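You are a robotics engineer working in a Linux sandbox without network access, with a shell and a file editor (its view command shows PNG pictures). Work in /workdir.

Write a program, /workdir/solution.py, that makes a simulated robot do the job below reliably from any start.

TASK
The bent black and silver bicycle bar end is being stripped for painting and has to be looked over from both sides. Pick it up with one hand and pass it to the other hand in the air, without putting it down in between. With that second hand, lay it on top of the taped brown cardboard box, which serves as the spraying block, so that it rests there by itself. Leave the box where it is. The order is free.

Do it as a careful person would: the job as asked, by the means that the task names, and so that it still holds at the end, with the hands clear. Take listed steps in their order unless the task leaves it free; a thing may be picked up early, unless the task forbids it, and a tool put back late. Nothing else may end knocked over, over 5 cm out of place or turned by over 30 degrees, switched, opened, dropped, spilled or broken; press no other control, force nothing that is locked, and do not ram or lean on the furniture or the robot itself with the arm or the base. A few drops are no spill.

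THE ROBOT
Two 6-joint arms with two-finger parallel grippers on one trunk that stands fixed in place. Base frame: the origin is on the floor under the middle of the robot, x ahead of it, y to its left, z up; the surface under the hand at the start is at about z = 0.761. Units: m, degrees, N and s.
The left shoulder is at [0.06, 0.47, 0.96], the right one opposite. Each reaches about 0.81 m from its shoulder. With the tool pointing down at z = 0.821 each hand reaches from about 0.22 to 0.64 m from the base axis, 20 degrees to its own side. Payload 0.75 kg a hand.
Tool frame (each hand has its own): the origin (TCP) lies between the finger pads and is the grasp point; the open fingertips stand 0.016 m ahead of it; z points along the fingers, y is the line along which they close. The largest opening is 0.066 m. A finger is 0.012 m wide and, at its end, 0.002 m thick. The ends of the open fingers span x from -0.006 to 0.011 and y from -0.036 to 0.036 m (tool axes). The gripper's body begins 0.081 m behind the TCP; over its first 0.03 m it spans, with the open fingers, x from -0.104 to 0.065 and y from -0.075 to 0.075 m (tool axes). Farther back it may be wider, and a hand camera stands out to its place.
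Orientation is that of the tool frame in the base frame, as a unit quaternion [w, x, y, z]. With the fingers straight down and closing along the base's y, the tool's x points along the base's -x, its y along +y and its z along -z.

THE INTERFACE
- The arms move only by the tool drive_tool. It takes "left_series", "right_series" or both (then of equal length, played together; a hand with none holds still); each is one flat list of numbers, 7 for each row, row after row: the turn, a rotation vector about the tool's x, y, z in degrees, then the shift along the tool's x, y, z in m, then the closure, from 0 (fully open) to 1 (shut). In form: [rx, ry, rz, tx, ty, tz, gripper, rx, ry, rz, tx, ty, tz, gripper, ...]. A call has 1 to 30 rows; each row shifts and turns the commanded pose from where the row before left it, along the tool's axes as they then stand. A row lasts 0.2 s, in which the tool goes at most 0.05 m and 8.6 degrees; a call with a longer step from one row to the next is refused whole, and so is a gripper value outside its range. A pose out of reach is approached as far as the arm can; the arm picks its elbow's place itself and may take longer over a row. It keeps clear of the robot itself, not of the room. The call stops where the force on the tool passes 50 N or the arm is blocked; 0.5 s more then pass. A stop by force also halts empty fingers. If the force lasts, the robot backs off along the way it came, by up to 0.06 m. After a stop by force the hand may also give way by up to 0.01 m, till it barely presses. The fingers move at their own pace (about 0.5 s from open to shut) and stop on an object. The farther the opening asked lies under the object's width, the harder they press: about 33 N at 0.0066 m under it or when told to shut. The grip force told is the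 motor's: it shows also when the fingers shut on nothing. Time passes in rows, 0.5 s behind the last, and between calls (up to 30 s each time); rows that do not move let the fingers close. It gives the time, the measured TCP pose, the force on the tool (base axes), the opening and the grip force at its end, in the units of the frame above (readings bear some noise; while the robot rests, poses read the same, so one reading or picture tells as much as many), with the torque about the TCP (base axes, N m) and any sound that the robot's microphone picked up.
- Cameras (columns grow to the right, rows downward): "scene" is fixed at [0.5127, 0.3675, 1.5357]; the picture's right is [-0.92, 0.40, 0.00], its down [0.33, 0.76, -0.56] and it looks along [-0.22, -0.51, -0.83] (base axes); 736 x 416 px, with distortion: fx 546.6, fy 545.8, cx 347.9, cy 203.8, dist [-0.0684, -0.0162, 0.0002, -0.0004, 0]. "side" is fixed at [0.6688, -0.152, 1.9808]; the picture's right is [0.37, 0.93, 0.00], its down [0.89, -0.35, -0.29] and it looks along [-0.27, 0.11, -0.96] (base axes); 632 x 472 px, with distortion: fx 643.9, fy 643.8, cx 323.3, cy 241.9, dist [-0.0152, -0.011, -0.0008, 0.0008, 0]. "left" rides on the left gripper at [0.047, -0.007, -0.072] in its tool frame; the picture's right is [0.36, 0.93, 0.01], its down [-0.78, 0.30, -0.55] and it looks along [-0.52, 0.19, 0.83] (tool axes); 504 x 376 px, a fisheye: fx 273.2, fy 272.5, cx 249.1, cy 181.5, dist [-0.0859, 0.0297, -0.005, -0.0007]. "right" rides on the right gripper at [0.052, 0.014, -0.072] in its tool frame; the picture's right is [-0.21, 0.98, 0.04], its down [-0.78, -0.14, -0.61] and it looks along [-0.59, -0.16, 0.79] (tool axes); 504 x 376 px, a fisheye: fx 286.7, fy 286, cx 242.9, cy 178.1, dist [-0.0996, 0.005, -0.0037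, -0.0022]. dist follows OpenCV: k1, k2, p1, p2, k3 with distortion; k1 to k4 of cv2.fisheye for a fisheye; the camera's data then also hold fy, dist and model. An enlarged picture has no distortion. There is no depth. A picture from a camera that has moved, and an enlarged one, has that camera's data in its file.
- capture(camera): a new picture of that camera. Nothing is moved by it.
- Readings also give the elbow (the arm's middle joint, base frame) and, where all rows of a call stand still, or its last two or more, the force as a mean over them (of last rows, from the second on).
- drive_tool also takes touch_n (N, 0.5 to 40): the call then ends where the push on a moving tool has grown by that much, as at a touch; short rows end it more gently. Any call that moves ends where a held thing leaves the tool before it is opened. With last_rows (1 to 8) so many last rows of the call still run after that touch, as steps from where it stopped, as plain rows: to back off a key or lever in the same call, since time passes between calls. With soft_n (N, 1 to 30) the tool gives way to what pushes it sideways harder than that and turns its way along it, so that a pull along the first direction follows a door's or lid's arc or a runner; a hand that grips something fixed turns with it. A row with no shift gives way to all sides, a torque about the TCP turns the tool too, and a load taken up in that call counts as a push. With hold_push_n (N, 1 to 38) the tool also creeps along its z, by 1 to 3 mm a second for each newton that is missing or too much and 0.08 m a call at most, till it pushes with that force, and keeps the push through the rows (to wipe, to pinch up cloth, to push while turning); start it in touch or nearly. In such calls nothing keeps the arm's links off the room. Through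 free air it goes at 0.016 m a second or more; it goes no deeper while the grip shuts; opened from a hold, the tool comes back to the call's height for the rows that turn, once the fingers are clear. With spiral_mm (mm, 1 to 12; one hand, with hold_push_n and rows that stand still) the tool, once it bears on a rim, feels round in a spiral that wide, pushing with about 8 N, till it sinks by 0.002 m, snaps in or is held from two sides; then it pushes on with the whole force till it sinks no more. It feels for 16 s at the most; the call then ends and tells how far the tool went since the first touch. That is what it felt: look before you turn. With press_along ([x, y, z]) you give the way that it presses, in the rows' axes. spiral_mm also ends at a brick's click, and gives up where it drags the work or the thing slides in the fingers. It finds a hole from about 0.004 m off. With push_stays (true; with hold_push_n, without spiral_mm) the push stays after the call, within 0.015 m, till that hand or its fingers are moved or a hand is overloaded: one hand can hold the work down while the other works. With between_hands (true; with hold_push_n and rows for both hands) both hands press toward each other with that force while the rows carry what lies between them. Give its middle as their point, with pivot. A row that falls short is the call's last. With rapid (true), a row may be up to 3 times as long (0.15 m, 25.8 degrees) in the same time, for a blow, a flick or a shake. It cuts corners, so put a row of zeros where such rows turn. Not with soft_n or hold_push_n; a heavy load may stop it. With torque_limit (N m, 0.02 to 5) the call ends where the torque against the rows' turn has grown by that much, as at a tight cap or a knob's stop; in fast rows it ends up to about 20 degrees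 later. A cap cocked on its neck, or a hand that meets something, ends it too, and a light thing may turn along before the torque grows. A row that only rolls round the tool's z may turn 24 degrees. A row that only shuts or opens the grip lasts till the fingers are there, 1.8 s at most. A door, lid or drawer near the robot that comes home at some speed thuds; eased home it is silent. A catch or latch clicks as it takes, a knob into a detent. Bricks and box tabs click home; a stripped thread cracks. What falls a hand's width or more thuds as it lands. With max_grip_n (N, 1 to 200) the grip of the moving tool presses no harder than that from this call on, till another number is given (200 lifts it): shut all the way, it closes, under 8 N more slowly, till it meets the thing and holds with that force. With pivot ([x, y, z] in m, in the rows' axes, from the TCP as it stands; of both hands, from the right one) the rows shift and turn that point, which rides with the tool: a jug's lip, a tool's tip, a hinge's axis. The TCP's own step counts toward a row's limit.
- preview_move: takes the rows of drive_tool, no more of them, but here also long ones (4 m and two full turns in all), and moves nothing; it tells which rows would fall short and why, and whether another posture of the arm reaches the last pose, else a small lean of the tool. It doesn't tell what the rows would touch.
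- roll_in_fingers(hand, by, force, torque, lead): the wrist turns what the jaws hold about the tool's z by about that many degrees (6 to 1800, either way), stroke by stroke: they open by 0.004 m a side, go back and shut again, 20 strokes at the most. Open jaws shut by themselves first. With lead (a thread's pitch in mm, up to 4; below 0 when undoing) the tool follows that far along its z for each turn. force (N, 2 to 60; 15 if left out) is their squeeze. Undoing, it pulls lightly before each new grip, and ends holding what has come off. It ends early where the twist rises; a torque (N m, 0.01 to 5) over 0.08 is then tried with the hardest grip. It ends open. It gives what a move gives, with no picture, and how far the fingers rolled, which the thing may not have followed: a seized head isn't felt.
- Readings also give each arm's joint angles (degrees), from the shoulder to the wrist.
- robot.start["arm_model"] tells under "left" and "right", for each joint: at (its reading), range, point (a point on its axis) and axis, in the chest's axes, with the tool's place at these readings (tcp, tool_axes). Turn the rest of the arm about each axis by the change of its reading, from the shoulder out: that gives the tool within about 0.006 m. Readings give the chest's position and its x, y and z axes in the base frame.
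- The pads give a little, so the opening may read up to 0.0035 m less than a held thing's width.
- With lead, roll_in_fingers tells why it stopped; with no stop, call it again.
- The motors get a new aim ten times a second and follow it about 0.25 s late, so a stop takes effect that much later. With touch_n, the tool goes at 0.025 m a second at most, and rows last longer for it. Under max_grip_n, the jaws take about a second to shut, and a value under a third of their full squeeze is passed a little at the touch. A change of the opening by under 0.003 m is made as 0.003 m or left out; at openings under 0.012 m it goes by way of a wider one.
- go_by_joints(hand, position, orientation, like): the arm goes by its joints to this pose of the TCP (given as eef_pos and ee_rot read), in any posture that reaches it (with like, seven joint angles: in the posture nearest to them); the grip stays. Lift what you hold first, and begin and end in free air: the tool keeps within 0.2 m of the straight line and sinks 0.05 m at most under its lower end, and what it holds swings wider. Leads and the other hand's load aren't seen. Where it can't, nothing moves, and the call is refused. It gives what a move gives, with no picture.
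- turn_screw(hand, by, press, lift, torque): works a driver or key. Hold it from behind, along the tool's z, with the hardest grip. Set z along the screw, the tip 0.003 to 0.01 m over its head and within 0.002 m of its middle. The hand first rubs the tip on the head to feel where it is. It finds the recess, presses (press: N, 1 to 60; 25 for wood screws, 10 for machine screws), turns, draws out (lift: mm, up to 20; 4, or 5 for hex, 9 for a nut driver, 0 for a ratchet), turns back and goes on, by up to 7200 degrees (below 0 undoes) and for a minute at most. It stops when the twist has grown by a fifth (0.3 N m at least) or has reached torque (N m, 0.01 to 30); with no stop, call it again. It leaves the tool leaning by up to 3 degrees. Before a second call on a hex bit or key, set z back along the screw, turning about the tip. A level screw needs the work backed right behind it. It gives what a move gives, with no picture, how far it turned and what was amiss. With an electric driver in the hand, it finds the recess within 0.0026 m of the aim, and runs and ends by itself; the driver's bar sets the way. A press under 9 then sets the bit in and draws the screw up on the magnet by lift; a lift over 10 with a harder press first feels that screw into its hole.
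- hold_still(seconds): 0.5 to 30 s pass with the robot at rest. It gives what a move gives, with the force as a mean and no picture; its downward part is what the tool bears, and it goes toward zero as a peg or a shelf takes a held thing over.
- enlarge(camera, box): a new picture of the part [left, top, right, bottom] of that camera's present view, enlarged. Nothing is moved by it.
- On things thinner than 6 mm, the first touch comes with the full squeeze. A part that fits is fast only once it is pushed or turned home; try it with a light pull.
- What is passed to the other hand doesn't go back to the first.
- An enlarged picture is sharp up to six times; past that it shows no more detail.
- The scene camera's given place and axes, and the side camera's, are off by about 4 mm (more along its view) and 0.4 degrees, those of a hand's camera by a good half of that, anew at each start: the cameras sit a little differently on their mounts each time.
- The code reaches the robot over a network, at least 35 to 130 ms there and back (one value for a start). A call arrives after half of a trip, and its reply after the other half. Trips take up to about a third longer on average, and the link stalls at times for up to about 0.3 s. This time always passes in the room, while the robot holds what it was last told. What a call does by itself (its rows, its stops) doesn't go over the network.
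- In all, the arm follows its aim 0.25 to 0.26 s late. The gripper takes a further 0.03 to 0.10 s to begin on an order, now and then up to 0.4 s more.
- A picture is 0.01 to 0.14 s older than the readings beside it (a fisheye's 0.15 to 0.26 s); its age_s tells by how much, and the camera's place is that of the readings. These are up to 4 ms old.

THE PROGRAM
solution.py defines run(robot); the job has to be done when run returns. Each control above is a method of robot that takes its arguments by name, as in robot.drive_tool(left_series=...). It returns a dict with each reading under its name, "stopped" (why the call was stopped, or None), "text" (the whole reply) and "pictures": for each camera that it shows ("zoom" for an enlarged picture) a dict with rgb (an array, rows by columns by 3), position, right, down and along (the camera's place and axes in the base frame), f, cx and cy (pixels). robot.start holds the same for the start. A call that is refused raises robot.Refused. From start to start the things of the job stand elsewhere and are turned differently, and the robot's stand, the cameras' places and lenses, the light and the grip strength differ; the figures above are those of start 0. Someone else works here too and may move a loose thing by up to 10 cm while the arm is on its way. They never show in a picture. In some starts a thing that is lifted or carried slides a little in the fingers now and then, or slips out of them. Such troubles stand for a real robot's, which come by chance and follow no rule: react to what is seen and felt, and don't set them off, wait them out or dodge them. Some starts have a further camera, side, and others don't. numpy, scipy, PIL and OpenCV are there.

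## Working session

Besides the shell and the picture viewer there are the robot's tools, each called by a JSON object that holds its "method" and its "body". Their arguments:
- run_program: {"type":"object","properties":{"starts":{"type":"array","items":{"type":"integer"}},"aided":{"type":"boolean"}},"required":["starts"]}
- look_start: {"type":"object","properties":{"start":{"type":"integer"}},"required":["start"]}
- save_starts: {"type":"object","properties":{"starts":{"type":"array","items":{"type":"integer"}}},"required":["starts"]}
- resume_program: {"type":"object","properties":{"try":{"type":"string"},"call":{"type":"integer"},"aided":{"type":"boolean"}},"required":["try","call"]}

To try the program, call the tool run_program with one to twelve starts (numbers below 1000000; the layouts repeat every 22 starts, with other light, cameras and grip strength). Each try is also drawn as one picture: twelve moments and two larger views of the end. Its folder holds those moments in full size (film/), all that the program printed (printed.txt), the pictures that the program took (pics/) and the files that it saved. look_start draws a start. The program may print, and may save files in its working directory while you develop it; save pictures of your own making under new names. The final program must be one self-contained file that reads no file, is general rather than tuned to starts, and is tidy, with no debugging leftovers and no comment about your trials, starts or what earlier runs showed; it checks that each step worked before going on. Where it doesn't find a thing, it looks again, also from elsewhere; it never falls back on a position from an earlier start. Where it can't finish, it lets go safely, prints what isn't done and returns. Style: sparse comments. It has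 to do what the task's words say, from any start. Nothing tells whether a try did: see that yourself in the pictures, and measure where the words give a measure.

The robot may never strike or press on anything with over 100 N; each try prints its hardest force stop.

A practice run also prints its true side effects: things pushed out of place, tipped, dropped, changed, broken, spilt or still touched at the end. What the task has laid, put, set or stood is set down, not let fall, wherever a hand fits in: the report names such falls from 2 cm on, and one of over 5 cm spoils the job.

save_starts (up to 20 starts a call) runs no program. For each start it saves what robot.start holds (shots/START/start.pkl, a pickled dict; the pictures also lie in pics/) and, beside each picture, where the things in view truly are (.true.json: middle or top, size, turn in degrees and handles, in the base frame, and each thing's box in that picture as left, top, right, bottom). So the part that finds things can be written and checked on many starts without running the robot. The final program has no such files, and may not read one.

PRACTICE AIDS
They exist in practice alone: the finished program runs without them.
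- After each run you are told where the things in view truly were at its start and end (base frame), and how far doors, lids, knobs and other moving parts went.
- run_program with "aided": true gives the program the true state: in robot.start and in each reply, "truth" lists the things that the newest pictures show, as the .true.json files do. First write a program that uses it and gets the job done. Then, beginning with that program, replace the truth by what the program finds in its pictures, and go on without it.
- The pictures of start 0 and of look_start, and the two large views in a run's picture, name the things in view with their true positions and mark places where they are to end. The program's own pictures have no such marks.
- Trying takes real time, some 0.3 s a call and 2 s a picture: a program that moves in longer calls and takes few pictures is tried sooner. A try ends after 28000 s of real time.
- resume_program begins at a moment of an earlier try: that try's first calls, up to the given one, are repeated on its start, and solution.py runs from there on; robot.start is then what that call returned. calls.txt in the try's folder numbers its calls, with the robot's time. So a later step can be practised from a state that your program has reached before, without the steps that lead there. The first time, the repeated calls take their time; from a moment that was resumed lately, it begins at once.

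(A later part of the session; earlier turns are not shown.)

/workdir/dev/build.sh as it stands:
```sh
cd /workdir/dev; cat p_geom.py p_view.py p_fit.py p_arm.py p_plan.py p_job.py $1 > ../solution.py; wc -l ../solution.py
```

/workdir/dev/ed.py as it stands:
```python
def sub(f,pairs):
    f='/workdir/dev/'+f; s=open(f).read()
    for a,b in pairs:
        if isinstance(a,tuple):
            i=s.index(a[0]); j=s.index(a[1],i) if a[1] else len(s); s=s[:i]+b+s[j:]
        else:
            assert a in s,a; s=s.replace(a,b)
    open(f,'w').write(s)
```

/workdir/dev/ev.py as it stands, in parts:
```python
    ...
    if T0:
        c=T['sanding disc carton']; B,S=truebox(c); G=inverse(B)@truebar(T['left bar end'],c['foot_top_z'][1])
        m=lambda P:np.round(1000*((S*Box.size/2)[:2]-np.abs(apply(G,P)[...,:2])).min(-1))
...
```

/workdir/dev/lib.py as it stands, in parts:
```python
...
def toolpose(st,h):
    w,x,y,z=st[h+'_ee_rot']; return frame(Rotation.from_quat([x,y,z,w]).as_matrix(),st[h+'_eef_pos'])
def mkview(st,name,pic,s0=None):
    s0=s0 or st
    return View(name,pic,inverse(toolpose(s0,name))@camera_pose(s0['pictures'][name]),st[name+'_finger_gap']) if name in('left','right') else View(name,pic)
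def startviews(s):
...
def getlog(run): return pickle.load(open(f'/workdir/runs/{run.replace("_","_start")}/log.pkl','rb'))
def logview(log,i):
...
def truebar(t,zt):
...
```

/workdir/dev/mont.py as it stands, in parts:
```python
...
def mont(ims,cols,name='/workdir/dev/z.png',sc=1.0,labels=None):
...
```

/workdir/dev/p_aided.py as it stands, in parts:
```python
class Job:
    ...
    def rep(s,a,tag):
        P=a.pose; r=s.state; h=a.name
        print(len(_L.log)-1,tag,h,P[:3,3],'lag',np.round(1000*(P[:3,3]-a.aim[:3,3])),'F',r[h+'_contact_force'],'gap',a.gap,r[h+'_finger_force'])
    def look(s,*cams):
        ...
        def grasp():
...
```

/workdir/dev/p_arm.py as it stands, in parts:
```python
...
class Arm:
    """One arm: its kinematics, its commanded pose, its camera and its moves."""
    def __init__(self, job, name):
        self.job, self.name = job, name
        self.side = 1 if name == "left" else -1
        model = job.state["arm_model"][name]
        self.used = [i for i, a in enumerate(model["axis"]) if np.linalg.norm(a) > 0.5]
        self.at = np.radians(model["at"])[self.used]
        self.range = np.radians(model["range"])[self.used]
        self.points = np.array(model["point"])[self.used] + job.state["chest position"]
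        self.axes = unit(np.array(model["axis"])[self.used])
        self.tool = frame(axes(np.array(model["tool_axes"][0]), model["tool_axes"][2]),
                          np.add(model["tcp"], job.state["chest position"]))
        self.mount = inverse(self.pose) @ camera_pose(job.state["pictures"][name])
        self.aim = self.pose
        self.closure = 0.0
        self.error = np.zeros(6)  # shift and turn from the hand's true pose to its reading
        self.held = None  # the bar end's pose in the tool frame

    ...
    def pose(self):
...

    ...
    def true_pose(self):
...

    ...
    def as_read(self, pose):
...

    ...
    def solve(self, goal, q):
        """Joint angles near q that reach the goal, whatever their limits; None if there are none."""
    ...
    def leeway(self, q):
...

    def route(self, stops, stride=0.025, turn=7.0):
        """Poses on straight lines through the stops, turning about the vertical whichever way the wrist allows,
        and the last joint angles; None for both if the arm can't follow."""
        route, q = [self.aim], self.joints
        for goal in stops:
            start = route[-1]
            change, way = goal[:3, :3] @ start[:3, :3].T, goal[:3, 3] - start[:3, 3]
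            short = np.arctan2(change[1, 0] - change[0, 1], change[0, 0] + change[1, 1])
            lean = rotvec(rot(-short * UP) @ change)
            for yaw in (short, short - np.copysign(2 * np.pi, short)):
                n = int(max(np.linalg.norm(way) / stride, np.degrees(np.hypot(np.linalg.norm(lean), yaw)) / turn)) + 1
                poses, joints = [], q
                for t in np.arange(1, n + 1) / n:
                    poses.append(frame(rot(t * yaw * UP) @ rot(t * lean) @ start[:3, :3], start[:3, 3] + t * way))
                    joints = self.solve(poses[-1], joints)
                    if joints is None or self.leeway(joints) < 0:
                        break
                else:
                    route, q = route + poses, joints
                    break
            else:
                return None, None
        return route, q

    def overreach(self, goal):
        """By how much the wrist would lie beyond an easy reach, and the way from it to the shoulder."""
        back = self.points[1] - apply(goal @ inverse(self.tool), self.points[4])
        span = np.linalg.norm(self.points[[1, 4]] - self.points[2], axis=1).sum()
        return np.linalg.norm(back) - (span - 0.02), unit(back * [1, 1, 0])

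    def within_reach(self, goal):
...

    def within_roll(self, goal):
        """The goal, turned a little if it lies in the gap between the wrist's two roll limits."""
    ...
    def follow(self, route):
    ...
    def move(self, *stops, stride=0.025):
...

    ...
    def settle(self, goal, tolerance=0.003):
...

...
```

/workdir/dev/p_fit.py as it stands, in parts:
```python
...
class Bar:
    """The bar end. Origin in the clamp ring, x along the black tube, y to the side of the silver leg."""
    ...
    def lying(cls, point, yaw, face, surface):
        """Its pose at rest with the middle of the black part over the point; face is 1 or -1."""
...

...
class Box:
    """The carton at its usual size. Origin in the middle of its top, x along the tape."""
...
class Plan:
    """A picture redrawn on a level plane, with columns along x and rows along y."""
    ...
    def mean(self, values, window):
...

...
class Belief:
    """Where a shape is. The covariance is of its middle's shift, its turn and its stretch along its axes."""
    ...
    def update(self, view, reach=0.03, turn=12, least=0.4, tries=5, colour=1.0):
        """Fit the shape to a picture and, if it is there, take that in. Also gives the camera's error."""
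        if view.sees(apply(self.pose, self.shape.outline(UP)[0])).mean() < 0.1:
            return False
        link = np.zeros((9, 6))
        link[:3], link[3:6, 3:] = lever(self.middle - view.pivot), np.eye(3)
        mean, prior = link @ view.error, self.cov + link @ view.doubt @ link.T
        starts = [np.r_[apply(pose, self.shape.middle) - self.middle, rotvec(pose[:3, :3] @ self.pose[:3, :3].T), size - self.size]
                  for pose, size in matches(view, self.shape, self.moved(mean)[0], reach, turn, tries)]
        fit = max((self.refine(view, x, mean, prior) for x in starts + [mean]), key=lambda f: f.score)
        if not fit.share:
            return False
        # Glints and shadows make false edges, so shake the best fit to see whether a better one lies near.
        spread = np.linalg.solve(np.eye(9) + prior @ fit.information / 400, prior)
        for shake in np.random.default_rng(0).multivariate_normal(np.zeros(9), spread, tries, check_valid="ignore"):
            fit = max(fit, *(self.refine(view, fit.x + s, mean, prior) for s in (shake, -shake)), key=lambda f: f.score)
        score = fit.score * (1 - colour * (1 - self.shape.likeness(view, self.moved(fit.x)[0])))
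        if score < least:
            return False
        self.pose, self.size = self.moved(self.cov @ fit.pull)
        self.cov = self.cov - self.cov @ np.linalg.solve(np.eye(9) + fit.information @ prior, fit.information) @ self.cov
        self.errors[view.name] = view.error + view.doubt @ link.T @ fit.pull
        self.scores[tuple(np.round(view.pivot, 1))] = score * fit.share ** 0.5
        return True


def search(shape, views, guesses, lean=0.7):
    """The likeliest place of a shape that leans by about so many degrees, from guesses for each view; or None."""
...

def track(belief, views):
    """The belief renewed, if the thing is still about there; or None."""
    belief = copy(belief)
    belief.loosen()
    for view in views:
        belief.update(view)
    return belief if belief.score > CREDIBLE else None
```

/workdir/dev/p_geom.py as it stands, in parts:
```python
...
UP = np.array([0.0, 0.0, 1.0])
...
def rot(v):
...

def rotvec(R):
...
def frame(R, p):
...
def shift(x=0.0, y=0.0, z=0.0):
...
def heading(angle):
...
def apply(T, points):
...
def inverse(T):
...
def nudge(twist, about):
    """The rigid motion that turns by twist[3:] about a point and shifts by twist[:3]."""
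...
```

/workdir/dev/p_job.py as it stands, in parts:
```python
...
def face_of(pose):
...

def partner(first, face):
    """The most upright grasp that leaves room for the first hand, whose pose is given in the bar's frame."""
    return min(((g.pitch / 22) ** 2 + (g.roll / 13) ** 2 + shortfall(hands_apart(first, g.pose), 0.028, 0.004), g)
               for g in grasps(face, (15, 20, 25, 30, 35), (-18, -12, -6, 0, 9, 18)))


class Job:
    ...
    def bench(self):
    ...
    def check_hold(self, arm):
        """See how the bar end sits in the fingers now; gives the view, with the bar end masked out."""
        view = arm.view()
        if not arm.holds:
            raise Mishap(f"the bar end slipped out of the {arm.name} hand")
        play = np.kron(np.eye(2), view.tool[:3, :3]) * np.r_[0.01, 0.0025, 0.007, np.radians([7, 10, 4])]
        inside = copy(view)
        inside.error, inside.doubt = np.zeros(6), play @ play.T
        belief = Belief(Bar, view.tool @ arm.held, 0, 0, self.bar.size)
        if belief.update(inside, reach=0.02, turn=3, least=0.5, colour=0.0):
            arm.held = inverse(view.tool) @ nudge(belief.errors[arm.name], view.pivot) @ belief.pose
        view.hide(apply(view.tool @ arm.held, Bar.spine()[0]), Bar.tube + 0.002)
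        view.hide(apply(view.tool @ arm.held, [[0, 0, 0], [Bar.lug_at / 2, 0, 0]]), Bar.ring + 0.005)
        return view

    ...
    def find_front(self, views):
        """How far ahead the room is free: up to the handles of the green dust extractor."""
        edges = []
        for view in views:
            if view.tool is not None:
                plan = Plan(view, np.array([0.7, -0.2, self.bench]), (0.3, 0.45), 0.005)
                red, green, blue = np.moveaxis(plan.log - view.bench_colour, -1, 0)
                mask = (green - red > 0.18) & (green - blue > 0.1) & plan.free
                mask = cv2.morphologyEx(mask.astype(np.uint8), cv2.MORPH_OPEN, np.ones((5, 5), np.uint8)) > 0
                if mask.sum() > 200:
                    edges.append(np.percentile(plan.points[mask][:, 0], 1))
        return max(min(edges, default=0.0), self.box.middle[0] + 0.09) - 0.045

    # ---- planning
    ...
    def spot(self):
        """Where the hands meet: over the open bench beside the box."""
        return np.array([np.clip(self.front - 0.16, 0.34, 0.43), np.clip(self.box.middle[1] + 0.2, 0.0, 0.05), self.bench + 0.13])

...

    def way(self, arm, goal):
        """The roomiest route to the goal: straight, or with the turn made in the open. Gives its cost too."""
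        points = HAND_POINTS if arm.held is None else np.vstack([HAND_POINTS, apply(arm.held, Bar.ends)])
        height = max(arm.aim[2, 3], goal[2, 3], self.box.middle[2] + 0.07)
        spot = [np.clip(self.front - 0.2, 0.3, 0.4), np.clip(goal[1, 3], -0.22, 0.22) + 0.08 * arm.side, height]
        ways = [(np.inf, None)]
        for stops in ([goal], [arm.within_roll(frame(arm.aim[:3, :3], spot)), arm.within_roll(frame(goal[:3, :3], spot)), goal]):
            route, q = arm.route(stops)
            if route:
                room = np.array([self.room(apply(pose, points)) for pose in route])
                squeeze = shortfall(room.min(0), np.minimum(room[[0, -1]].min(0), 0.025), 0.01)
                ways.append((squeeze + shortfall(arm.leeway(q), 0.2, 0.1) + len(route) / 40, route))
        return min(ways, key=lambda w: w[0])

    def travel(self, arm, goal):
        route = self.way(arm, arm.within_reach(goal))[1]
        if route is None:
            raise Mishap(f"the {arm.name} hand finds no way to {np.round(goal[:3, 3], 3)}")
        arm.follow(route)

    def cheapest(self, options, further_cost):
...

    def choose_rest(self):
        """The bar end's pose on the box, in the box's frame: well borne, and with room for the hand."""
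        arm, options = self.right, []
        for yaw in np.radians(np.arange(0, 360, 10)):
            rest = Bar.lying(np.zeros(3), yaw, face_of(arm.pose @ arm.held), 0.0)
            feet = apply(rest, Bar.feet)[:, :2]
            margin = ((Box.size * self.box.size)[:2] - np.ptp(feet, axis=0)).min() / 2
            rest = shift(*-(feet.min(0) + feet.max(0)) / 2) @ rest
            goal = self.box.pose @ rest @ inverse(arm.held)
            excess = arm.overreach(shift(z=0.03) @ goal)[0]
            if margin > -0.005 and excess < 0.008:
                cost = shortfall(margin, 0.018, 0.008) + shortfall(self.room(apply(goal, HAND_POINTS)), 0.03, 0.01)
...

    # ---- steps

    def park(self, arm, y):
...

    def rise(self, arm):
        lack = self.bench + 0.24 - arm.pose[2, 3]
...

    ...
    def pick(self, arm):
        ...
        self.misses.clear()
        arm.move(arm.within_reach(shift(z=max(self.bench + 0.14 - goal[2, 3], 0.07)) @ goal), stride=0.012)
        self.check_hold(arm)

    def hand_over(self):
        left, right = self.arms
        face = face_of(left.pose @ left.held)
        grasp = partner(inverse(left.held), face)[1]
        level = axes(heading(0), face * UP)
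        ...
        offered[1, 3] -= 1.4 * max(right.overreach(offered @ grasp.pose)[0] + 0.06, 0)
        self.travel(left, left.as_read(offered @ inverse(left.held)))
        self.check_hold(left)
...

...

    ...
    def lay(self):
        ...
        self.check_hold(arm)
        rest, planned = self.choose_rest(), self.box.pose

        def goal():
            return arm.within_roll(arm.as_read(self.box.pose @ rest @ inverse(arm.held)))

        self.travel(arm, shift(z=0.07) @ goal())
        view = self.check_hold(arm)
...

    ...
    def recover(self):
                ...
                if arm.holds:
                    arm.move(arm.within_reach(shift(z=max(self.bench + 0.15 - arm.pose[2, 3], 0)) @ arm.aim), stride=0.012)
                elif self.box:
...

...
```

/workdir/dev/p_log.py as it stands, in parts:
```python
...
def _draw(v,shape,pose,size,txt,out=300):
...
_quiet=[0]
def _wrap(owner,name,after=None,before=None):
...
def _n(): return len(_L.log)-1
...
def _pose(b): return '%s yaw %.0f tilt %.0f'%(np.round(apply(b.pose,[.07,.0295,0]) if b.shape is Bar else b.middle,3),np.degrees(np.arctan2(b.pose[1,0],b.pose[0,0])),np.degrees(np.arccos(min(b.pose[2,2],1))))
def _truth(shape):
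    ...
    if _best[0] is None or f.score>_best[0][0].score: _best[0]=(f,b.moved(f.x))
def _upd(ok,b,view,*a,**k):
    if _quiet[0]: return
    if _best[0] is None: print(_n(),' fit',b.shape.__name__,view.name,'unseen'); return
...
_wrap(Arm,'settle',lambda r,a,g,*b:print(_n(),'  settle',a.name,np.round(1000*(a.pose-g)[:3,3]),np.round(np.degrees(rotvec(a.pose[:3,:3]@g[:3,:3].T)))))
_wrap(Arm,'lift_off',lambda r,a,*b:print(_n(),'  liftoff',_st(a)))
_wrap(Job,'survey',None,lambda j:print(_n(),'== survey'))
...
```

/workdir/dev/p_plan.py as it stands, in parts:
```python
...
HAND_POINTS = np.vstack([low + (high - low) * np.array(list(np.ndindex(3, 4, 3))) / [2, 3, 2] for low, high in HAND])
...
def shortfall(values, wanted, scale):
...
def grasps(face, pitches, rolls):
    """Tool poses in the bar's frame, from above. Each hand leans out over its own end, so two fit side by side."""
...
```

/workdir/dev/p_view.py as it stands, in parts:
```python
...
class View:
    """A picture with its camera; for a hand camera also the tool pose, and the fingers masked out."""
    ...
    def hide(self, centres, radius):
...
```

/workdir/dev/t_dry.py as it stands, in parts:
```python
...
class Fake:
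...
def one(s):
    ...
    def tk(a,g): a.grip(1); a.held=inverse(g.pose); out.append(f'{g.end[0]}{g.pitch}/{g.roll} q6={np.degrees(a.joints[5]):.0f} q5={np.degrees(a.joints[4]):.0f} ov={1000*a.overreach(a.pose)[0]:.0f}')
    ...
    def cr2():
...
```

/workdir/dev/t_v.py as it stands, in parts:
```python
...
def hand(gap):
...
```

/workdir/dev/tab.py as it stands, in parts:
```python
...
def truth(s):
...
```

```bash
cd /workdir/dev && python - <<'E'
from lib import *
ims=[]
for d in sorted(glob.glob('/workdir/runs/01[12]_*')):
    run=d.split('/')[-1].replace('start',''); log=getlog(run); o=[]
    for i,(n,k,r) in enumerate(log):
        if 'time' in r: st=r
        if n=='capture' and k['camera'] in ('left','right'):
            h=k['camera']; T={t['name']:t for t in r['truth']}
            if 'left bar end' in T and st[h+'_finger_force']>10 and st[h+'_finger_gap']>.015:
                t=T['left bar end']; o.append(f"{i}{h[0]}:{t['tilt']}/"+(f"{1000*(T['pinch bolt']['centre'][2]-t['centre'][2])-6:.0f}" if 'pinch bolt' in T else f"h{1000*np.ptp(t['foot_top_z']):.0f}"))
    print(run,' '.join(o))
log=getlog('012_6')
for i in (52,81,95):
    for j in (i-1,i): print(j,[(t['name'],t['centre'],t['tilt']) for t in log[j][2]['truth'] if t['name'] in('pinch bolt','left bar end')])
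im=cv2.imread('/workdir/runs/012_start6/fits.png')
T=[im[r*300:(r+1)*300,c*300:(c+1)*300] for r in range(im.shape[0]//300) for c in range(5)]
L=[l for l in open('/workdir/runs/012_start6/out.txt') if ' fit ' in l and ('left' in l or 'right' in l) and 'unseen' not in l]
mont([T[i] for i,l in enumerate(L) if 'Bar right' in l and int(l.split()[0]) in (41,47,50,56,76,79,93,98)],4)
E
```

```text
011_1 23l:5/-4 26l:4/-4 45r:4/-2 49r:2/-4 52r:3/-4
011_11 28l:3/-1 31l:2/-6 52r:2/-7 56r:3/-1 59r:5/5
011_2 23l:3/1 26l:1/-2 45r:1/-1 48r:5/0 52r:5/1
011_4 22l:41/46 25l:15/9 43r:15/9 46r:7/4 50r:6/0
011_6 24l:1/-2 27l:1/-5 46r:1/-4 49r:6/-2 56r:6/-2 60r:6/-2 63r:3/-1 67r:4/-8
011_8 24l:5/2 28l:3/-6 47r:3/-6 50r:7/-3 54r:6/-1
012_10 25l:2/-1 28l:1/-2 44r:1/-2 47r:7/2 53r:7/0
012_12 53l:22/18 57l:13/17 73r:12/17 112r:179/h36 114r:179/h36 117r:169/9 122r:176/-3
012_13 25l:3/1 28l:3/0 44r:3/0 47r:4/-1 53r:6/2
012_14 50l:3/-4 53l:2/-1 69r:3/0 72r:9/-18 78r:1/-3
012_15 20l:3/-1 23l:2/-4 42r:2/-3 46r:4/3 51r:2/0
012_5 23l:9/7 26l:1/-3 44r:0/-3 47r:7/-2 53r:7/-1
012_6 24l:2/-2 27l:1/-2 47r:1/-1 50r:4/-3 56r:6/1 64r:7/1 66r:7/1 74r:8/-4 76r:8/-4 79r:13/-6 88r:13/-7 90r:13/-7 93r:20/7 98r:19/-5
012_9 23l:42/47 26l:4/-5 42r:4/-5 45r:7/-12 52r:8/-7
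51 [('left bar end', [0.446, -0.113, 0.908], 4), ('pinch bolt', [0.515, -0.049, 0.911], 4)]
52 [('left bar end', [0.446, -0.113, 0.908], 4), ('pinch bolt', [0.515, -0.049, 0.911], 4)]
80 [('left bar end', [0.449, -0.13, 0.899], 13), ('pinch bolt', [0.522, -0.07, 0.899], 13)]
81 [('left bar end', [0.449, -0.13, 0.899], 13), ('pinch bolt', [0.522, -0.07, 0.899], 13)]
94 [('left bar end', [0.435, -0.113, 0.925], 20), ('pinch bolt', [0.431, -0.019, 0.938], 20)]
95 [('left bar end', [0.435, -0.113, 0.925], 20), ('pinch bolt', [0.431, -0.019, 0.938], 20)]
```

View /workdir/dev/z.png

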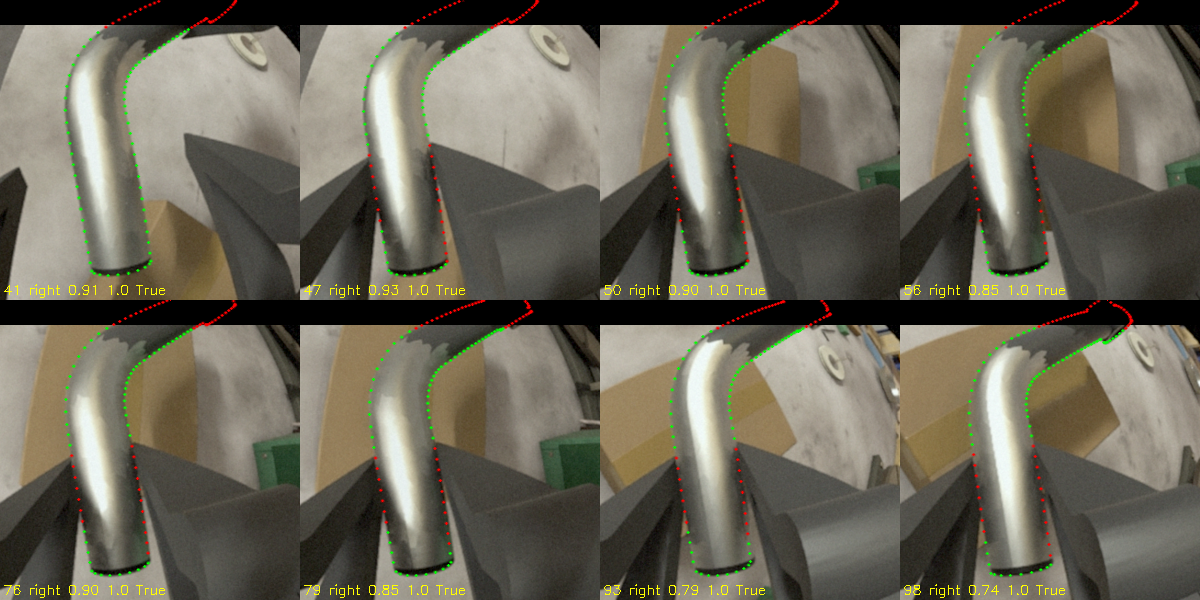

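```bash
cd /workdir/dev && cat > t_lift.py <<'E'
from lib import *
import re
for d in sorted(sum((glob.glob(f'/workdir/runs/{a}_*') for a in sys.argv[1:]),[])):
    run=d.split('/')[-1].replace('start',''); log=getlog(run); L=open(d+'/out.txt').read().splitlines(); st=''
    for l in L:
        if '==' in l: st=l
        if 'took' in l and 'pick' in st and int(l.split()[0])<120:
            i=int(l.split()[0]); h=re.search(r'\) (\w+)',l)[1]; g=re.search(r'\(.*?\)',l)[0]
            j=max(j for j in range(i) if log[j][0]=='capture'); T={t['name']:t for t in log[j][2]['truth']}; t=T['left bar end']
            zt=[t for t in log[0][2]['truth'] if 'carton' in t['name']][0]['foot_top_z'][0]
            v=logview(log,j); b=Belief(Bar,truebar(t,zt),0.002,1); b.update(v,colour=0); held=inverse(v.tool)@nudge(b.errors[h],v.pivot)@b.pose
            p=apply(held,[.035,0,0] if 'ring' in g else Bar.corner+.046*heading(Bar.bend))
            k=min(j for j in range(i,len(log)) if log[j][0]=='capture'); t2=[t for t in log[k][2]['truth'] if t['name']=='left bar end']
            print(run,g,h[0],'in tool',np.round(1000*p),'dz %.1f'%(1000*(log[i][2][h+'_eef_pos'][2]-v.tool[2,3])),'gap',log[i][2][h+'_finger_gap'],log[i+1][2][h+'_finger_gap'],'N',log[i][2][h+'_finger_force'],'tilt',t2 and t2[0]['tilt'])
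E
python t_lift.py 009 010 011 012
```

```text
009_0 ('ring', 5, 0) l in tool [-9. 10. 55.] dz -51.3 gap 0.0189 0.0189 N 33.2 tilt 3
009_7 ('leg', 0, 0) l in tool [-0. -1. 45.] dz -34.0 gap 0.0209 0.0209 N 33.1 tilt 3
010_1 ('ring', 5, 0) l in tool [ 4. -3.  6.] dz -0.7 gap 0.02 0.02 N 27.7 tilt 4
010_19 ('ring', 5, 0) l in tool [1. 1. 1.] dz -0.4 gap 0.0201 0.0201 N 32.9 tilt 4
010_2 ('ring', 5, 0) l in tool [-0. -0.  4.] dz -0.6 gap 0.0194 0.0 N 33.2 tilt 4
010_2 ('ring', 5, 0) l in tool [-1.  2.  3.] dz -0.5 gap 0.0191 0.0189 N 33.2 tilt 4
010_3 ('ring', 5, 0) l in tool [-0. -4.  6.] dz -0.6 gap 0.0212 0.0211 N 27.9 tilt 3
010_8 ('ring', 5, 0) l in tool [ 8. -3.  8.] dz 0.1 gap 0.0207 0.0211 N 27.6 tilt 4
011_1 ('ring', 5, 0) l in tool [ 4. -3.  6.] dz -0.5 gap 0.02 0.02 N 28.1 tilt 5
011_11 ('leg', 0, 0) l in tool [1. 2. 2.] dz 10.8 gap 0.0209 0.0209 N 33.1 tilt 3
011_2 ('ring', 5, 0) l in tool [-1. -3.  4.] dz -0.4 gap 0.0187 0.0185 N 28.7 tilt 3
011_4 ('ring', 5, 0) l in tool [ 4. -1.  7.] dz -0.5 gap 0.0202 0.0208 N 30.0 tilt 41
011_6 ('ring', 0, 0) l in tool [5. 2. 3.] dz -0.4 gap 0.0196 0.0196 N 33.0 tilt 1
011_8 ('ring', 5, 0) l in tool [3. 2. 5.] dz -0.2 gap 0.0196 0.0196 N 26.8 tilt 5
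012_10 ('ring', 5, 0) l in tool [2. 3. 2.] dz -0.5 gap 0.0201 0.0201 N 33.1 tilt 2
012_12 ('ring', 10, 0) l in tool [ 1. -1.  6.] dz 0.2 gap 0.0208 0.0 N 28.4 tilt 4
012_12 ('ring', 5, 0) l in tool [-1.  1.  4.] dz -0.7 gap 0.0198 0.0211 N 28.3 tilt 22
012_12 ('ring', 0, 0) r in tool [ 0. -1.  7.] dz -0.6 gap 0.0211 0.0211 N 28.0 tilt 179
012_13 ('ring', 5, 0) l in tool [-0.  4. -1.] dz 0.3 gap 0.0196 0.0196 N 24.1 tilt 3
012_14 ('leg', 0, 0) l in tool [1. 1. 9.] dz 0.3 gap 0.0209 0.0 N 32.7 tilt 4
012_14 ('ring', 0, 0) l in tool [1. 1. 5.] dz 1.7 gap 0.0202 0.02 N 33.2 tilt 3
012_15 ('leg', 0, 0) l in tool [ 2. -2. 11.] dz -0.3 gap 0.0212 0.0212 N 23.9 tilt 3
012_5 ('ring', 5, 0) l in tool [0. 0. 4.] dz 2.0 gap 0.0207 0.0204 N 29.0 tilt 9
012_6 ('ring', 0, 0) l in tool [ 1. -1.  3.] dz -0.3 gap 0.0196 0.0196 N 33.4 tilt 2
012_9 ('ring', 5, 0) l in tool [ 3. -2.  7.] dz -0.2 gap 0.02 0.0215 N 32.2 tilt 42
```

```bash
cd /workdir/dev && cat > t_front.py <<'E'
from lib import *
for s in range(40):
    T=truth(s); V=startviews(s); out=''; bx=T['sanding disc carton']
    for c,v in V.items():
        plan=Plan(v,np.array([0.7,-0.2,bx['foot_top_z'][0]]),(0.3,0.45),0.005)
        r,g,b=np.moveaxis(plan.log-v.bench_colour,-1,0)
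        m=cv2.morphologyEx(((g-r>0.18)&(g-b>0.1)&plan.free).astype('u1'),cv2.MORPH_OPEN,np.ones((5,5),'u1'))>0
        d=T.get('filter door') or truth(s%22).get('filter door') or truth(s+22).get('filter door'); x=d['centre'][0]
        out+=f' {c[:2]}'+('%+d'%(100*(np.percentile(plan.points[m][:,0],1)-x)) if m.sum()>200 else '?')+('(%d)'%(100*(v.camera[0,3]-x)) if v.tool is None else '')
    print(s,out,'box%+d bar%+d'%(100*(bx['centre'][0]-x),100*(T['left bar end']['centre'][0]-x)))
E
python t_front.py
```

```text
0  sc+0(-18) ri+3 le+5 si+0(-2) box-24 bar-26
1  sc+0(-1) ri+1 le? si+1(-53) box-12 bar-21
2  sc+0(-70) ri+0 le? si+1(-11) box-24 bar-9
3  sc+1(-68) ri+3 le? si-1(-2) box-14 bar-27
4  sc+0(1) ri+1 le? si?(-5) box-16 bar-14
5  sc-3(6) ri+0 le? si+0(-7) box-22 bar-18
6  sc+0(1) ri+0 le? si+1(-47) box-17 bar-20
7  sc-5(14) ri+2 le? si-3(-7) box-17 bar-16
8  sc-19(18) ri+1 le+2 si-3(7) box-22 bar-10
9  sc-10(20) ri+3 le? si+3(-15) box-13 bar-25
10  sc+1(-84) ri+0 le? si?(-44) box-25 bar-28
11  sc-23(32) ri-3 le? si+0(-42) box-13 bar-23
12  sc+0(-44) ri+4 le? si+0(-7) box-14 bar-14
13  sc-3(7) ri-1 le? si+1(-12) box-21 bar-14
14  sc-7(26) ri-1 le? si+0(-10) box-17 bar-24
15  sc-13(18) ri-1 le? si+1(-5) box-10 bar-15
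16  sc+0(-35) ri-1 le? si+0(-4) box-20 bar-14
17  sc-1(1) ri-1 le? si-1(-8) box-24 bar-25
18  sc+0(-3) ri-1 le? si+4(-20) box-12 bar-21
19  sc+0(-14) ri+0 le? si+1(-23) box-7 bar-26
20  sc+5(-23) ri+3 le? si+0(2) box-23 bar-23
21  sc+0(-6) ri+0 le? si?(-20) box-24 bar-31
22  sc-1(0) ri+3 le? si+2(-31) box-24 bar-26
23  sc-8(12) ri+2 le? si+1(-23) box-12 bar-20
24  sc-15(49) ri+0 le? si+1(-44) box-24 bar-9
25  sc-16(28) ri+3 le+4 si+0(-6) box-14 bar-27
26  sc-17(21) ri+2 le? si+2(-49) box-16 bar-15
27  sc-1(3) ri+1 le? si+0(-34) box-22 bar-18
28  sc+0(2) ri+0 le? si+4(-10) box-17 bar-20
29  sc-1(6) ri+2 le? si+1(-9) box-17 bar-17
30  sc-19(19) ri+1 le+2 si+0(-17) box-22 bar-10
31  sc+1(-7) ri+4 le? si+1(-31) box-13 bar-25
32  sc+0(-71) ri+0 le? si+1(-66) box-25 bar-28
33  sc+3(-9) ri-3 le? si?(-8) box-13 bar-23
34  sc+1(-74) ri+5 le? si?(-11) box-13 bar-14
35  sc-10(20) ri+0 le? si?(-11) box-21 bar-14
36  sc+1(-1) ri-2 le? si?(-15) box-17 bar-24
37  sc-3(7) ri+0 le? si+0(-25) box-10 bar-15
38  sc+0(-2) ri-1 le? si+0(-4) box-20 bar-14
39  sc-2(0) ri+0 le? si+2(-10) box-24 bar-25
```

```bash
cd /workdir/dev && python - <<'E'
from ed import sub
sub('p_fit.py',[
('''"""Fit the shape to a picture and, if it is there, take that in. Also gives the camera's error."""''','''"""Fit the shape to a picture; if it is there, take that in, note the camera's error and give the score."""'''),
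('''.mean() < 0.1:
            return False''','''.mean() < 0.1:
            return 0.0'''),
('''        if not fit.share:
            return False''','''        if not fit.share:
            return 0.0'''),
('''        if score < least:
            return False''','''        if score < least:
            return 0.0'''),
('''fit.share ** 0.5
        return True''','''fit.share ** 0.5
        return score'''),
('''def track(belief, views):''','''def fit_in_hand(view, held, size, play):
    """The score and the pose in the tool frame of a held bar end, allowing it so much play in the fingers."""
    spread = np.kron(np.eye(2), view.tool[:3, :3]) * play * np.r_[0.01, 0.0025, 0.007, np.radians([7, 10, 4])]
    view = copy(view)
    view.error, view.doubt = np.zeros(6), spread @ spread.T
    belief = Belief(Bar, view.tool @ held, 0, 0, size)
    score = belief.update(view, reach=0.02, turn=3, least=0.5, tries=3, colour=0.0)
    return score, inverse(view.tool) @ nudge(belief.errors[view.name], view.pivot) @ belief.pose if score else held


def track(belief, views):'''),
])
sub('p_arm.py',[
('''        self.points = np.array''','''        self.range[4, 0] = np.radians(6)  # the wrist doesn't pass through its straight posture
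        self.points = np.array'''),
(('''    def route(self''','''    def overreach'''),'''    def route(self, stops, stride=0.025, pivot=(0, 0, 0)):
        """Poses that take a point of the tool on straight lines through the stops, turning about the vertical
        whichever way the wrist allows, and the last joint angles; None for both if the arm can't follow."""
        route, q, offset = [self.aim], self.joints, shift(*pivot)
        for stop in stops:
            start, goal = route[-1] @ offset, stop @ offset
            change, way = goal[:3, :3] @ start[:3, :3].T, goal[:3, 3] - start[:3, 3]
            short = np.arctan2(change[1, 0] - change[0, 1], change[0, 0] + change[1, 1])
            lean = rotvec(rot(-short * UP) @ change)
            for yaw in (short, short - np.copysign(2 * np.pi, short)):
                n = int(max(np.linalg.norm(way) / stride, np.degrees(np.hypot(np.linalg.norm(lean), yaw)) / 7)) + 1
                poses, joints = [], q
                for t in np.arange(1, n + 1) / n:
                    R = rot(t * yaw * UP) @ rot(t * lean) @ start[:3, :3]
                    poses.append(frame(R, start[:3, 3] + t * way) @ inverse(offset))
                    joints = self.solve(poses[-1], joints)
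                    if joints is None or self.leeway(joints) < min(self.leeway(self.joints), 0):
                        break
                else:
                    route, q = route + poses, joints
                    break
            else:
                return None, None
        return route, q

'''),
])
sub('p_job.py',[
(('''        play = np.kron''','''        view.hide(apply(view.tool @ arm.held, Bar.spine'''),'''        drooped = [frame(rot(np.radians([0, -droop, 0])), [0, 0, 0]) @ arm.held for droop in (0, 20, 40)]
        score, slid = max((fit_in_hand(view, held, self.bar.size, 1.0) for held in drooped), key=lambda fit: fit[0])
        if score > fit_in_hand(view, arm.held, self.bar.size, 0.03)[0] + 0.05:
            arm.held = slid
'''),
(('''            if view.tool is not None:
                plan = Plan(view, np.array([0.7''','''        return max(min(edges'''),'''            plan = Plan(view, np.array([0.7, -0.2, self.bench]), (0.3, 0.45), 0.005)
            red, green, blue = np.moveaxis(plan.log - view.bench_colour, -1, 0)
            mask = (green - red > 0.18) & (green - blue > 0.1) & plan.free
            mask = cv2.morphologyEx(mask.astype(np.uint8), cv2.MORPH_OPEN, np.ones((5, 5), np.uint8)) > 0
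            edge = np.percentile(plan.points[mask][:, 0], 1) if mask.sum() > 200 else -np.inf
            if edge > view.camera[0, 3]:
                edges.append(edge)
'''),
(('''    def way(self''','''    def travel(self'''),'''    def way(self, arm, goal, *beyond):
        """The best route to the goal and its cost: roomy, short, and with the bar end staying over the bench."""
        points, middle = HAND_POINTS, np.zeros(3)
        height = max(arm.aim[2, 3], goal[2, 3], self.box.middle[2] + 0.06)
        spot = [np.clip(self.front - 0.2, 0.3, 0.42), np.clip(goal[1, 3], -0.22, 0.22) + 0.08 * arm.side, height]
        plans = [([], middle), ([arm.within_roll(frame(pose[:3, :3], spot)) for pose in (arm.aim, goal)], middle)]
        if arm.holds:
            points, middle = np.vstack([points, apply(arm.held, Bar.ends)]), apply(arm.held, Bar.middle)
            spot = np.r_[self.spot[:2], apply(arm.aim, middle)[2]]
            turned = [arm.within_roll(frame(pose[:3, :3], spot) @ shift(*-middle)) for pose in (arm.aim, goal)]
            plans += [([], middle), ([], middle / 2), (turned, middle)]
        ways = [(np.inf, None)]
        for stops, pivot in plans:
            route, q = arm.route([*stops, goal, *beyond], pivot=pivot)
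            if route:
                room = np.array([self.room(apply(pose, points)) for pose in route])
                cost = shortfall(room.min(0), np.minimum(room[[0, -1]].min(0), 0.025), 0.01) + len(route) / 30
                cost += shortfall(arm.leeway(q), 0.2, 0.1) + shortfall(q[4], 0.5, 0.1)
                ahead = np.array([apply(pose, middle)[0] for pose in route])
                ways.append((cost + arm.holds * shortfall(ahead.min(), ahead[[0, -1]].min(), 0.03), route))
        return min(ways, key=lambda w: w[0])

'''),
(('''    def choose_rest(self):''','''    # ---- steps'''),'''    def choose_rest(self, seat):
        """The bar end's pose on the box, in the box's frame: well borne, and with room for the hand."""
        arm, options = self.right, []
        for yaw in np.radians(np.arange(0, 360, 10)):
            rest = Bar.lying(np.zeros(3), yaw, face_of(arm.pose @ seat), 0.0)
            feet = apply(rest, Bar.feet)[:, :2]
            margin = ((Box.size * self.box.size)[:2] - np.ptp(feet, axis=0)).min() / 2
            rest = shift(*-(feet.min(0) + feet.max(0)) / 2) @ rest
            goal = self.box.pose @ rest @ inverse(seat)
            excess = arm.overreach(shift(z=0.03) @ goal)[0]
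            if margin > -0.005 and excess < 0.008:
                cost = shortfall(margin, 0.018, 0.008) + shortfall(self.room(apply(goal, HAND_POINTS)), 0.03, 0.01)
                cost += shortfall(self.front - apply(self.box.pose @ rest, Bar.ends)[:, 0], -0.01, 0.02)
                options.append((cost + shortfall(-excess, 0.01, 0.01), rest))

        def further_cost(rest):
            goal = arm.as_read(self.box.pose @ rest @ inverse(seat))
            return self.way(arm, arm.within_reach(shift(z=0.06) @ goal), arm.within_roll(goal))[0]

        return self.cheapest(options, further_cost)

'''),
('''        self.travel(left, left.as_read(offered @ inverse(left.held)))''','''        lowest = min(apply(offered @ hand, HAND_POINTS)[:, 2].min() for hand in (inverse(left.held), grasp.pose))
        offered[2, 3] += max(self.box.middle[2] + 0.04 - lowest, 0)
        self.travel(left, left.as_read(offered @ inverse(left.held)))'''),
('''self.bench + 0.13])''','''self.bench + 0.115])'''),
('''self.bench + 0.14 - goal[2, 3], 0.07''','''self.bench + 0.125 - goal[2, 3], 0.06'''),
('''        rest, planned = self.choose_rest(), self.box.pose

        def goal():
            return arm.within_roll(arm.as_read(self.box.pose @ rest @ inverse(arm.held)))

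        self.travel(arm, shift(z=0.07) @ goal())''','''        rest, planned = self.choose_rest(seated(arm.held)), self.box.pose

        def goal():
            return arm.within_roll(arm.as_read(self.box.pose @ rest @ inverse(seated(arm.held))))

        droop = apply(planned @ rest, Bar.ends)[:, 2].min() - apply(goal() @ arm.held, Bar.ends)[:, 2].min()
        self.lift(arm)
        self.travel(arm, shift(z=0.055 + max(droop, 0)) @ goal())'''),
('''def partner(first, face):''','''def seated(held):
    """The pose in the tool frame to lay the bar end with. If it hangs steeply, the box turns it in the fingers."""
    up = held[:3, 2] * -np.sign(held[2, 2] - held[0, 2])
    return frame(rot([0, max(np.arctan2(up[0], -up[2]) - np.radians(42), 0), 0]), [0, 0, 0]) @ held


def partner(first, face):'''),
('''    def rise(self, arm):''','''    def lift(self, arm):
        """Raise a held bar end till all of it is higher than the box."""
        lack = self.box.middle[2] + 0.025 - apply(arm.true_pose @ arm.held, Bar.ends)[:, 2].min()
        if lack > 0:
            arm.move(arm.within_reach(shift(z=lack + 0.02) @ arm.aim), stride=0.012)

    def rise(self, arm):'''),
('''                    arm.move(arm.within_reach(shift(z=max(self.bench + 0.15 - arm.pose[2, 3], 0)) @ arm.aim), stride=0.012)''','''                    self.lift(arm)'''),
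('''        left, right = self.arms
''','''        left, right = self.arms
        self.lift(left)
'''),
])
E
cat t_dry.py; python - <<'E'
from lib import *
for face in (1,-1):
  for g in grasps(face,(0,30,70,100),(-12,)):
    h=seated(inverse(g.pose)); print(face,g[:3],np.round(np.degrees(np.arccos(abs(h[2,2])))),end='; ')
E
```

```text
# kinematic dry run with perfect perception
from lib import *
from multiprocessing import Pool
class Fake:
    class Refused(Exception): pass
    def __init__(s,st): s.start=st
    def drive_tool(s,**k):
        h=list(k)[0].split('_')[0]; a=getattr(s.job,h); o=s.job.left if h=='right' else s.job.right; T=a.pose; q=a.joints
        for w in np.array(k[h+'_series']).reshape(-1,7):
            assert np.linalg.norm(w[:3])<8.6 and np.linalg.norm(w[3:6])<.05
            T=T@frame(rot(np.radians(w[:3])),w[3:6]); q=a.solve(T,q); s.rows+=1
            s.room=np.minimum(s.room,s.job.room(apply(T,HAND_POINTS))+[CLUTTER,0,s.door-0.04-s.job.front,0]); s.apart=min(s.apart,hands_apart(T,o.pose))
            if a.held is not None: s.far=min(s.far,s.door-apply(T@a.held,Bar.ends)[:,0].max())
        j=np.zeros(7); j[a.used]=np.degrees(q); x,y,z,ww=Rotation.from_matrix(T[:3,:3]).as_quat()
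        return {h+'_ee_rot':[ww,x,y,z],h+'_eef_pos':T[:3,3],h+'_joint angles':j,h+'_finger_gap':max(0.022,0.066*(1-w[6])),'stopped':None,'text':''}
def one(s):
    T=truth(s); zt=T['sanding disc carton']['foot_top_z'][0]; r=Fake(load(s)); j=r.job=Job(r); r.rows=0; r.room=np.ones(4); r.apart=r.far=1
    r.door=(T.get('filter door') or truth(s+22)['filter door'])['centre'][0]
    P,S=truebox(T['sanding disc carton']); j.box=Belief(Box,P,0.001,1,S); j.bar=Belief(Bar,truebar(T['left bar end'],zt),0.001,1); j.front=j.find_front(j.views)
    j.sight=lambda *a,**k:True; j.check_hold=lambda a:None; j.fixed_views=lambda:[]; j.close_ups=lambda p:[]
    out=[f'{s:2d}']
    def td(a,g,b): a.settle(g); return True
    Arm.touch_down=td
    def tk(a,g): a.grip(1); a.held=inverse(g.pose); out.append(f'{g.end[0]}{g.pitch}/{g.roll} q6={np.degrees(a.joints[5]):.0f} q5={np.degrees(a.joints[4]):.0f} ov={1000*a.overreach(a.pose)[0]:.0f}')
    Arm.take=tk
    cr=j.choose_rest
    def cr2():
        rest=cr(); f=apply(rest,Bar.feet)[:,:2]; x=(j.box.pose@rest@inverse(j.right.held))[:3,0]; out.append('margin %.0f hd %.0f'%(1000*((Box.size*S)[:2]/2-np.abs(f)).min(),np.degrees(np.arctan2(x[1],x[0])))); return rest
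    j.choose_rest=cr2
    try:
        for f in (lambda:j.pick(j.left),j.hand_over,j.lay):
            t=time.time(); r.rows=0; f(); out.append(f'[{r.rows} {time.time()-t:.0f}s]')
    except Mishap as e: out.append('MISHAP '+str(e))
    return ' '.join(out)+' room %s apart %.0f far %.0f'%(np.round(1000*r.room).astype(int),1000*r.apart,1000*r.far)
if __name__=='__main__':
  with Pool(2) as p:
    for o in p.imap(one,range(22)): print(o)
1 ('ring', 0, -12) 12.0; 1 ('ring', 30, -12) 32.0; 1 ('ring', 70, -12) 43.0; 1 ('ring', 100, -12) 43.0; 1 ('leg', 0, -12) 12.0; 1 ('leg', 30, -12) 32.0; 1 ('leg', 70, -12) 43.0; 1 ('leg', 100, -12) 43.0; -1 ('ring', 0, -12) 12.0; -1 ('ring', 30, -12) 32.0; -1 ('ring', 70, -12) 43.0; -1 ('ring', 100, -12) 43.0; -1 ('leg', 0, -12) 12.0; -1 ('leg', 30, -12) 32.0; -1 ('leg', 70, -12) 43.0; -1 ('leg', 100, -12) 43.0; 
```

```bash
cd /workdir/dev && python - <<'E'
from ed import sub
sub('t_dry.py',[("a.settle(g); return True","a.settle(g); return g[:3,3]"),("j.close_ups=lambda p:[]","j.find_box=lambda v:True; Arm.view=lambda a,p=None,old=VIEW: old(a,p) if p else None"),("def one(s):","VIEW=Arm.view\ndef one(s):"),("def tk(a,g):","def tk(a,g,snags=0):"),("def cr2():","def cr2(seat):"),("rest=cr();","rest=cr(seat);"),
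(" q6={np.degrees(a.joints[5]):.0f} q5={np.degrees(a.joints[4]):.0f} ov={1000*a.overreach(a.pose)[0]:.0f}",""),
("s.rows+=1","s.rows+=1; s.q5=min(getattr(s,'q5',9),q[4])"),
("            if a.held is not None: s.far","            if a.held is not None: s.near=min(getattr(s,'near',9),apply(T@a.held,Bar.middle)[0]-s.door); s.far"),
("far %.0f'%(","far %.0f near %.0f q5 %.0f'%("),("1000*r.far)","1000*r.far,1000*r.near,np.degrees(r.q5))"),("'margin %.0f hd","'m%.0f hd")])
E
export OMP_NUM_THREADS=1; python t_dry.py
```

```text
 0 r5/0 [53 0s] l30/-12 [63 0s] m16 hd 107 [38 0s] room [ 46  30 129 135] apart 25 far 191 near -280 q5 31
 1 r5/0 [53 0s] l30/-12 [74 0s] m2 hd 64 [41 1s] room [ 45  37  30 145] apart 24 far 24 near -230 q5 16
 2 r5/0 [61 0s] l30/-12 [66 0s] m12 hd 118 [36 0s] room [46 36  7 54] apart 24 far 19 near -240 q5 24
 3 r5/0 [49 0s] l30/-12 [67 0s] m7 hd 117 [40 0s] room [ 47  33  51 140] apart 24 far 98 near -263 q5 43
 4 r5/0 [55 0s] l30/-12 [63 0s] m14 hd 132 [37 0s] room [ 46  31  37 105] apart 25 far 92 near -188 q5 37
 5 r5/0 [52 0s] l30/-12 [76 0s] m13 hd 133 [39 1s] room [ 46  35  32 143] apart 26 far 131 near -233 q5 43
 6 r5/0 [49 0s] l30/-12 [64 0s] m14 hd 137 [39 0s] room [ 47  31  21 120] apart 24 far 111 near -207 q5 41
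 7 l0/0 [58 0s] r35/0 [61 0s] m13 hd 34 [39 1s] room [ 42  30  60 130] apart 29 far 87 near -238 q5 26
 8 r5/0 [72 0s] l30/-12 [94 0s] m2 hd 111 [37 1s] room [46 37 -5 76] apart 24 far 15 near -225 q5 26
 9 r5/0 [49 0s] l30/-12 [73 0s] m17 hd 103 [39 0s] room [ 45  29  35 142] apart 25 far 73 near -241 q5 33
10 r5/0 [46 0s] l30/-12 [65 0s] m-1 hd 101 [37 1s] room [46 38 60 58] apart 24 far 157 near -277 q5 16
11 l0/0 [60 0s] r35/0 [65 0s] m16 hd -43 [77 1s] room [41 30 63 58] apart 28 far 42 near -313 q5 53
12 r10/0 [69 0s] l25/-12 [105 0s] m-2 hd 127 [34 1s] room [ 44  36  34 126] apart 27 far 60 near -278 q5 45
13 r5/0 [54 0s] l30/-12 [64 0s] m11 hd 109 [34 0s] room [ 46  33  65 120] apart 25 far 86 near -218 q5 35
14 l0/0 [61 0s] r35/0 [76 0s] m0 hd 31 [41 1s] room [42 31 39 59] apart 28 far 126 near -225 q5 23
15 l0/0 [66 0s] r35/0 [62 0s] m8 hd -59 [76 1s] room [42 30 45 83] apart 28 far 29 near -295 q5 45
16 r5/0 [72 0s] l30/-12 [90 0s] m13 hd 101 [38 0s] room [ 46  29  25 145] apart 24 far 56 near -248 q5 26
17 r5/0 [51 0s] l30/-12 [66 0s] m16 hd 134 [34 1s] room [ 45  33  51 143] apart 26 far 148 near -272 q5 43
18 r0/0 [51 0s] l35/-18 [74 0s] m10 hd 35 [87 1s] room [46 31 59 92] apart 27 far 30 near -361 q5 31
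19 r5/0 [45 0s] l30/-12 [77 0s] m10 hd 103 [40 0s] room [ 46  33  11 131] apart 25 far 10 near -245 q5 41
20 r5/0 [51 0s] l30/-12 [72 0s] m16 hd 153 [38 0s] room [ 46  33  15 145] apart 24 far 111 near -234 q5 44
21 r5/0 [49 0s] l30/-12 [71 0s] m15 hd 124 [37 0s] room [ 46  31  81 128] apart 24 far 180 near -299 q5 42
```

```bash
cd /workdir/dev && python - <<'E'
from ed import sub
sub('p_job.py',[("shortfall(margin, 0.018, 0.008)","shortfall(margin, 0.016, 0.005)"),("shortfall(q[4], 0.5, 0.1)","shortfall(q[4], 0.44, 0.1)")])
sub('p_log.py',[("def _upd(ok,b,view,*a,**k):\n    if _quiet[0]: return","def _upd(ok,b,view,*a,**k):\n    if _quiet[0] or k.get('colour')==0.0: return"),
("_wrap(Arm,'lift_off'","""_H=[]
_wrap(globals(),'fit_in_hand',lambda r,*a:_H.append(round(float(r[0]),2)))
def _held(v,j,a):
    v=View(v.name,v.picture,a.mount,a.gap); P=v.tool@a.held; b=Belief(Bar,a.true_pose@a.held,0,0)
    print(_n(),' hold',a.name,_H,'pitch %.0f'%np.degrees(np.arctan2(abs(a.held[0,2]),abs(a.held[2,2]))),_pose(b),_truth(Bar)); _H.clear(); _draw(v,Bar,P,j.bar.size,f'{_n()} hold')
_wrap(Job,'check_hold',_held)
_wrap(Arm,'lift_off'""")])
E
export OMP_NUM_THREADS=1; python t_dry.py | sed -E 's/\[[0-9]+ 0s\] //; s/room.*far/far/' | cut -c1-90 | awk '{print $1,$6,$7,$8,$9,$(NF-2),$NF}' | paste - - -; sh build.sh p_log.py
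```

```text
0 m16 hd 107 [38 -280 31	1 m16 hd -6 [82 -330 44	2 m12 hd 118 [36 -240 24
3 m7 hd 117 [40 -263 43	4 m14 hd 132 [37 -188 37	5 m13 hd 133 [39 -233 43
6 m14 hd 137 [39 -207 41	7 m13 hd 34 [39 -238 26	8 m12 hd 101 [37 -223 17
9 m17 hd 103 [39 -241 33	10 m-1 hd 101 [37 -277 16	11 m16 hd -43 [77 -313 53
12 m14 hd 37 [72 -301 34	13 m11 hd 109 [34 -218 35	14 m10 hd 21 [41 -225 15
15 m8 hd -59 [76 -295 45	16 m13 hd 101 [38 -248 26	17 m16 hd 134 [34 -272 43
18 m11 hd 45 [90 -361 28	19 m10 hd 103 [40 -245 41	20 m16 hd 153 [38 -234 44
21 m15 hd 124 [37 -299 42		
1254 ../solution.py
```

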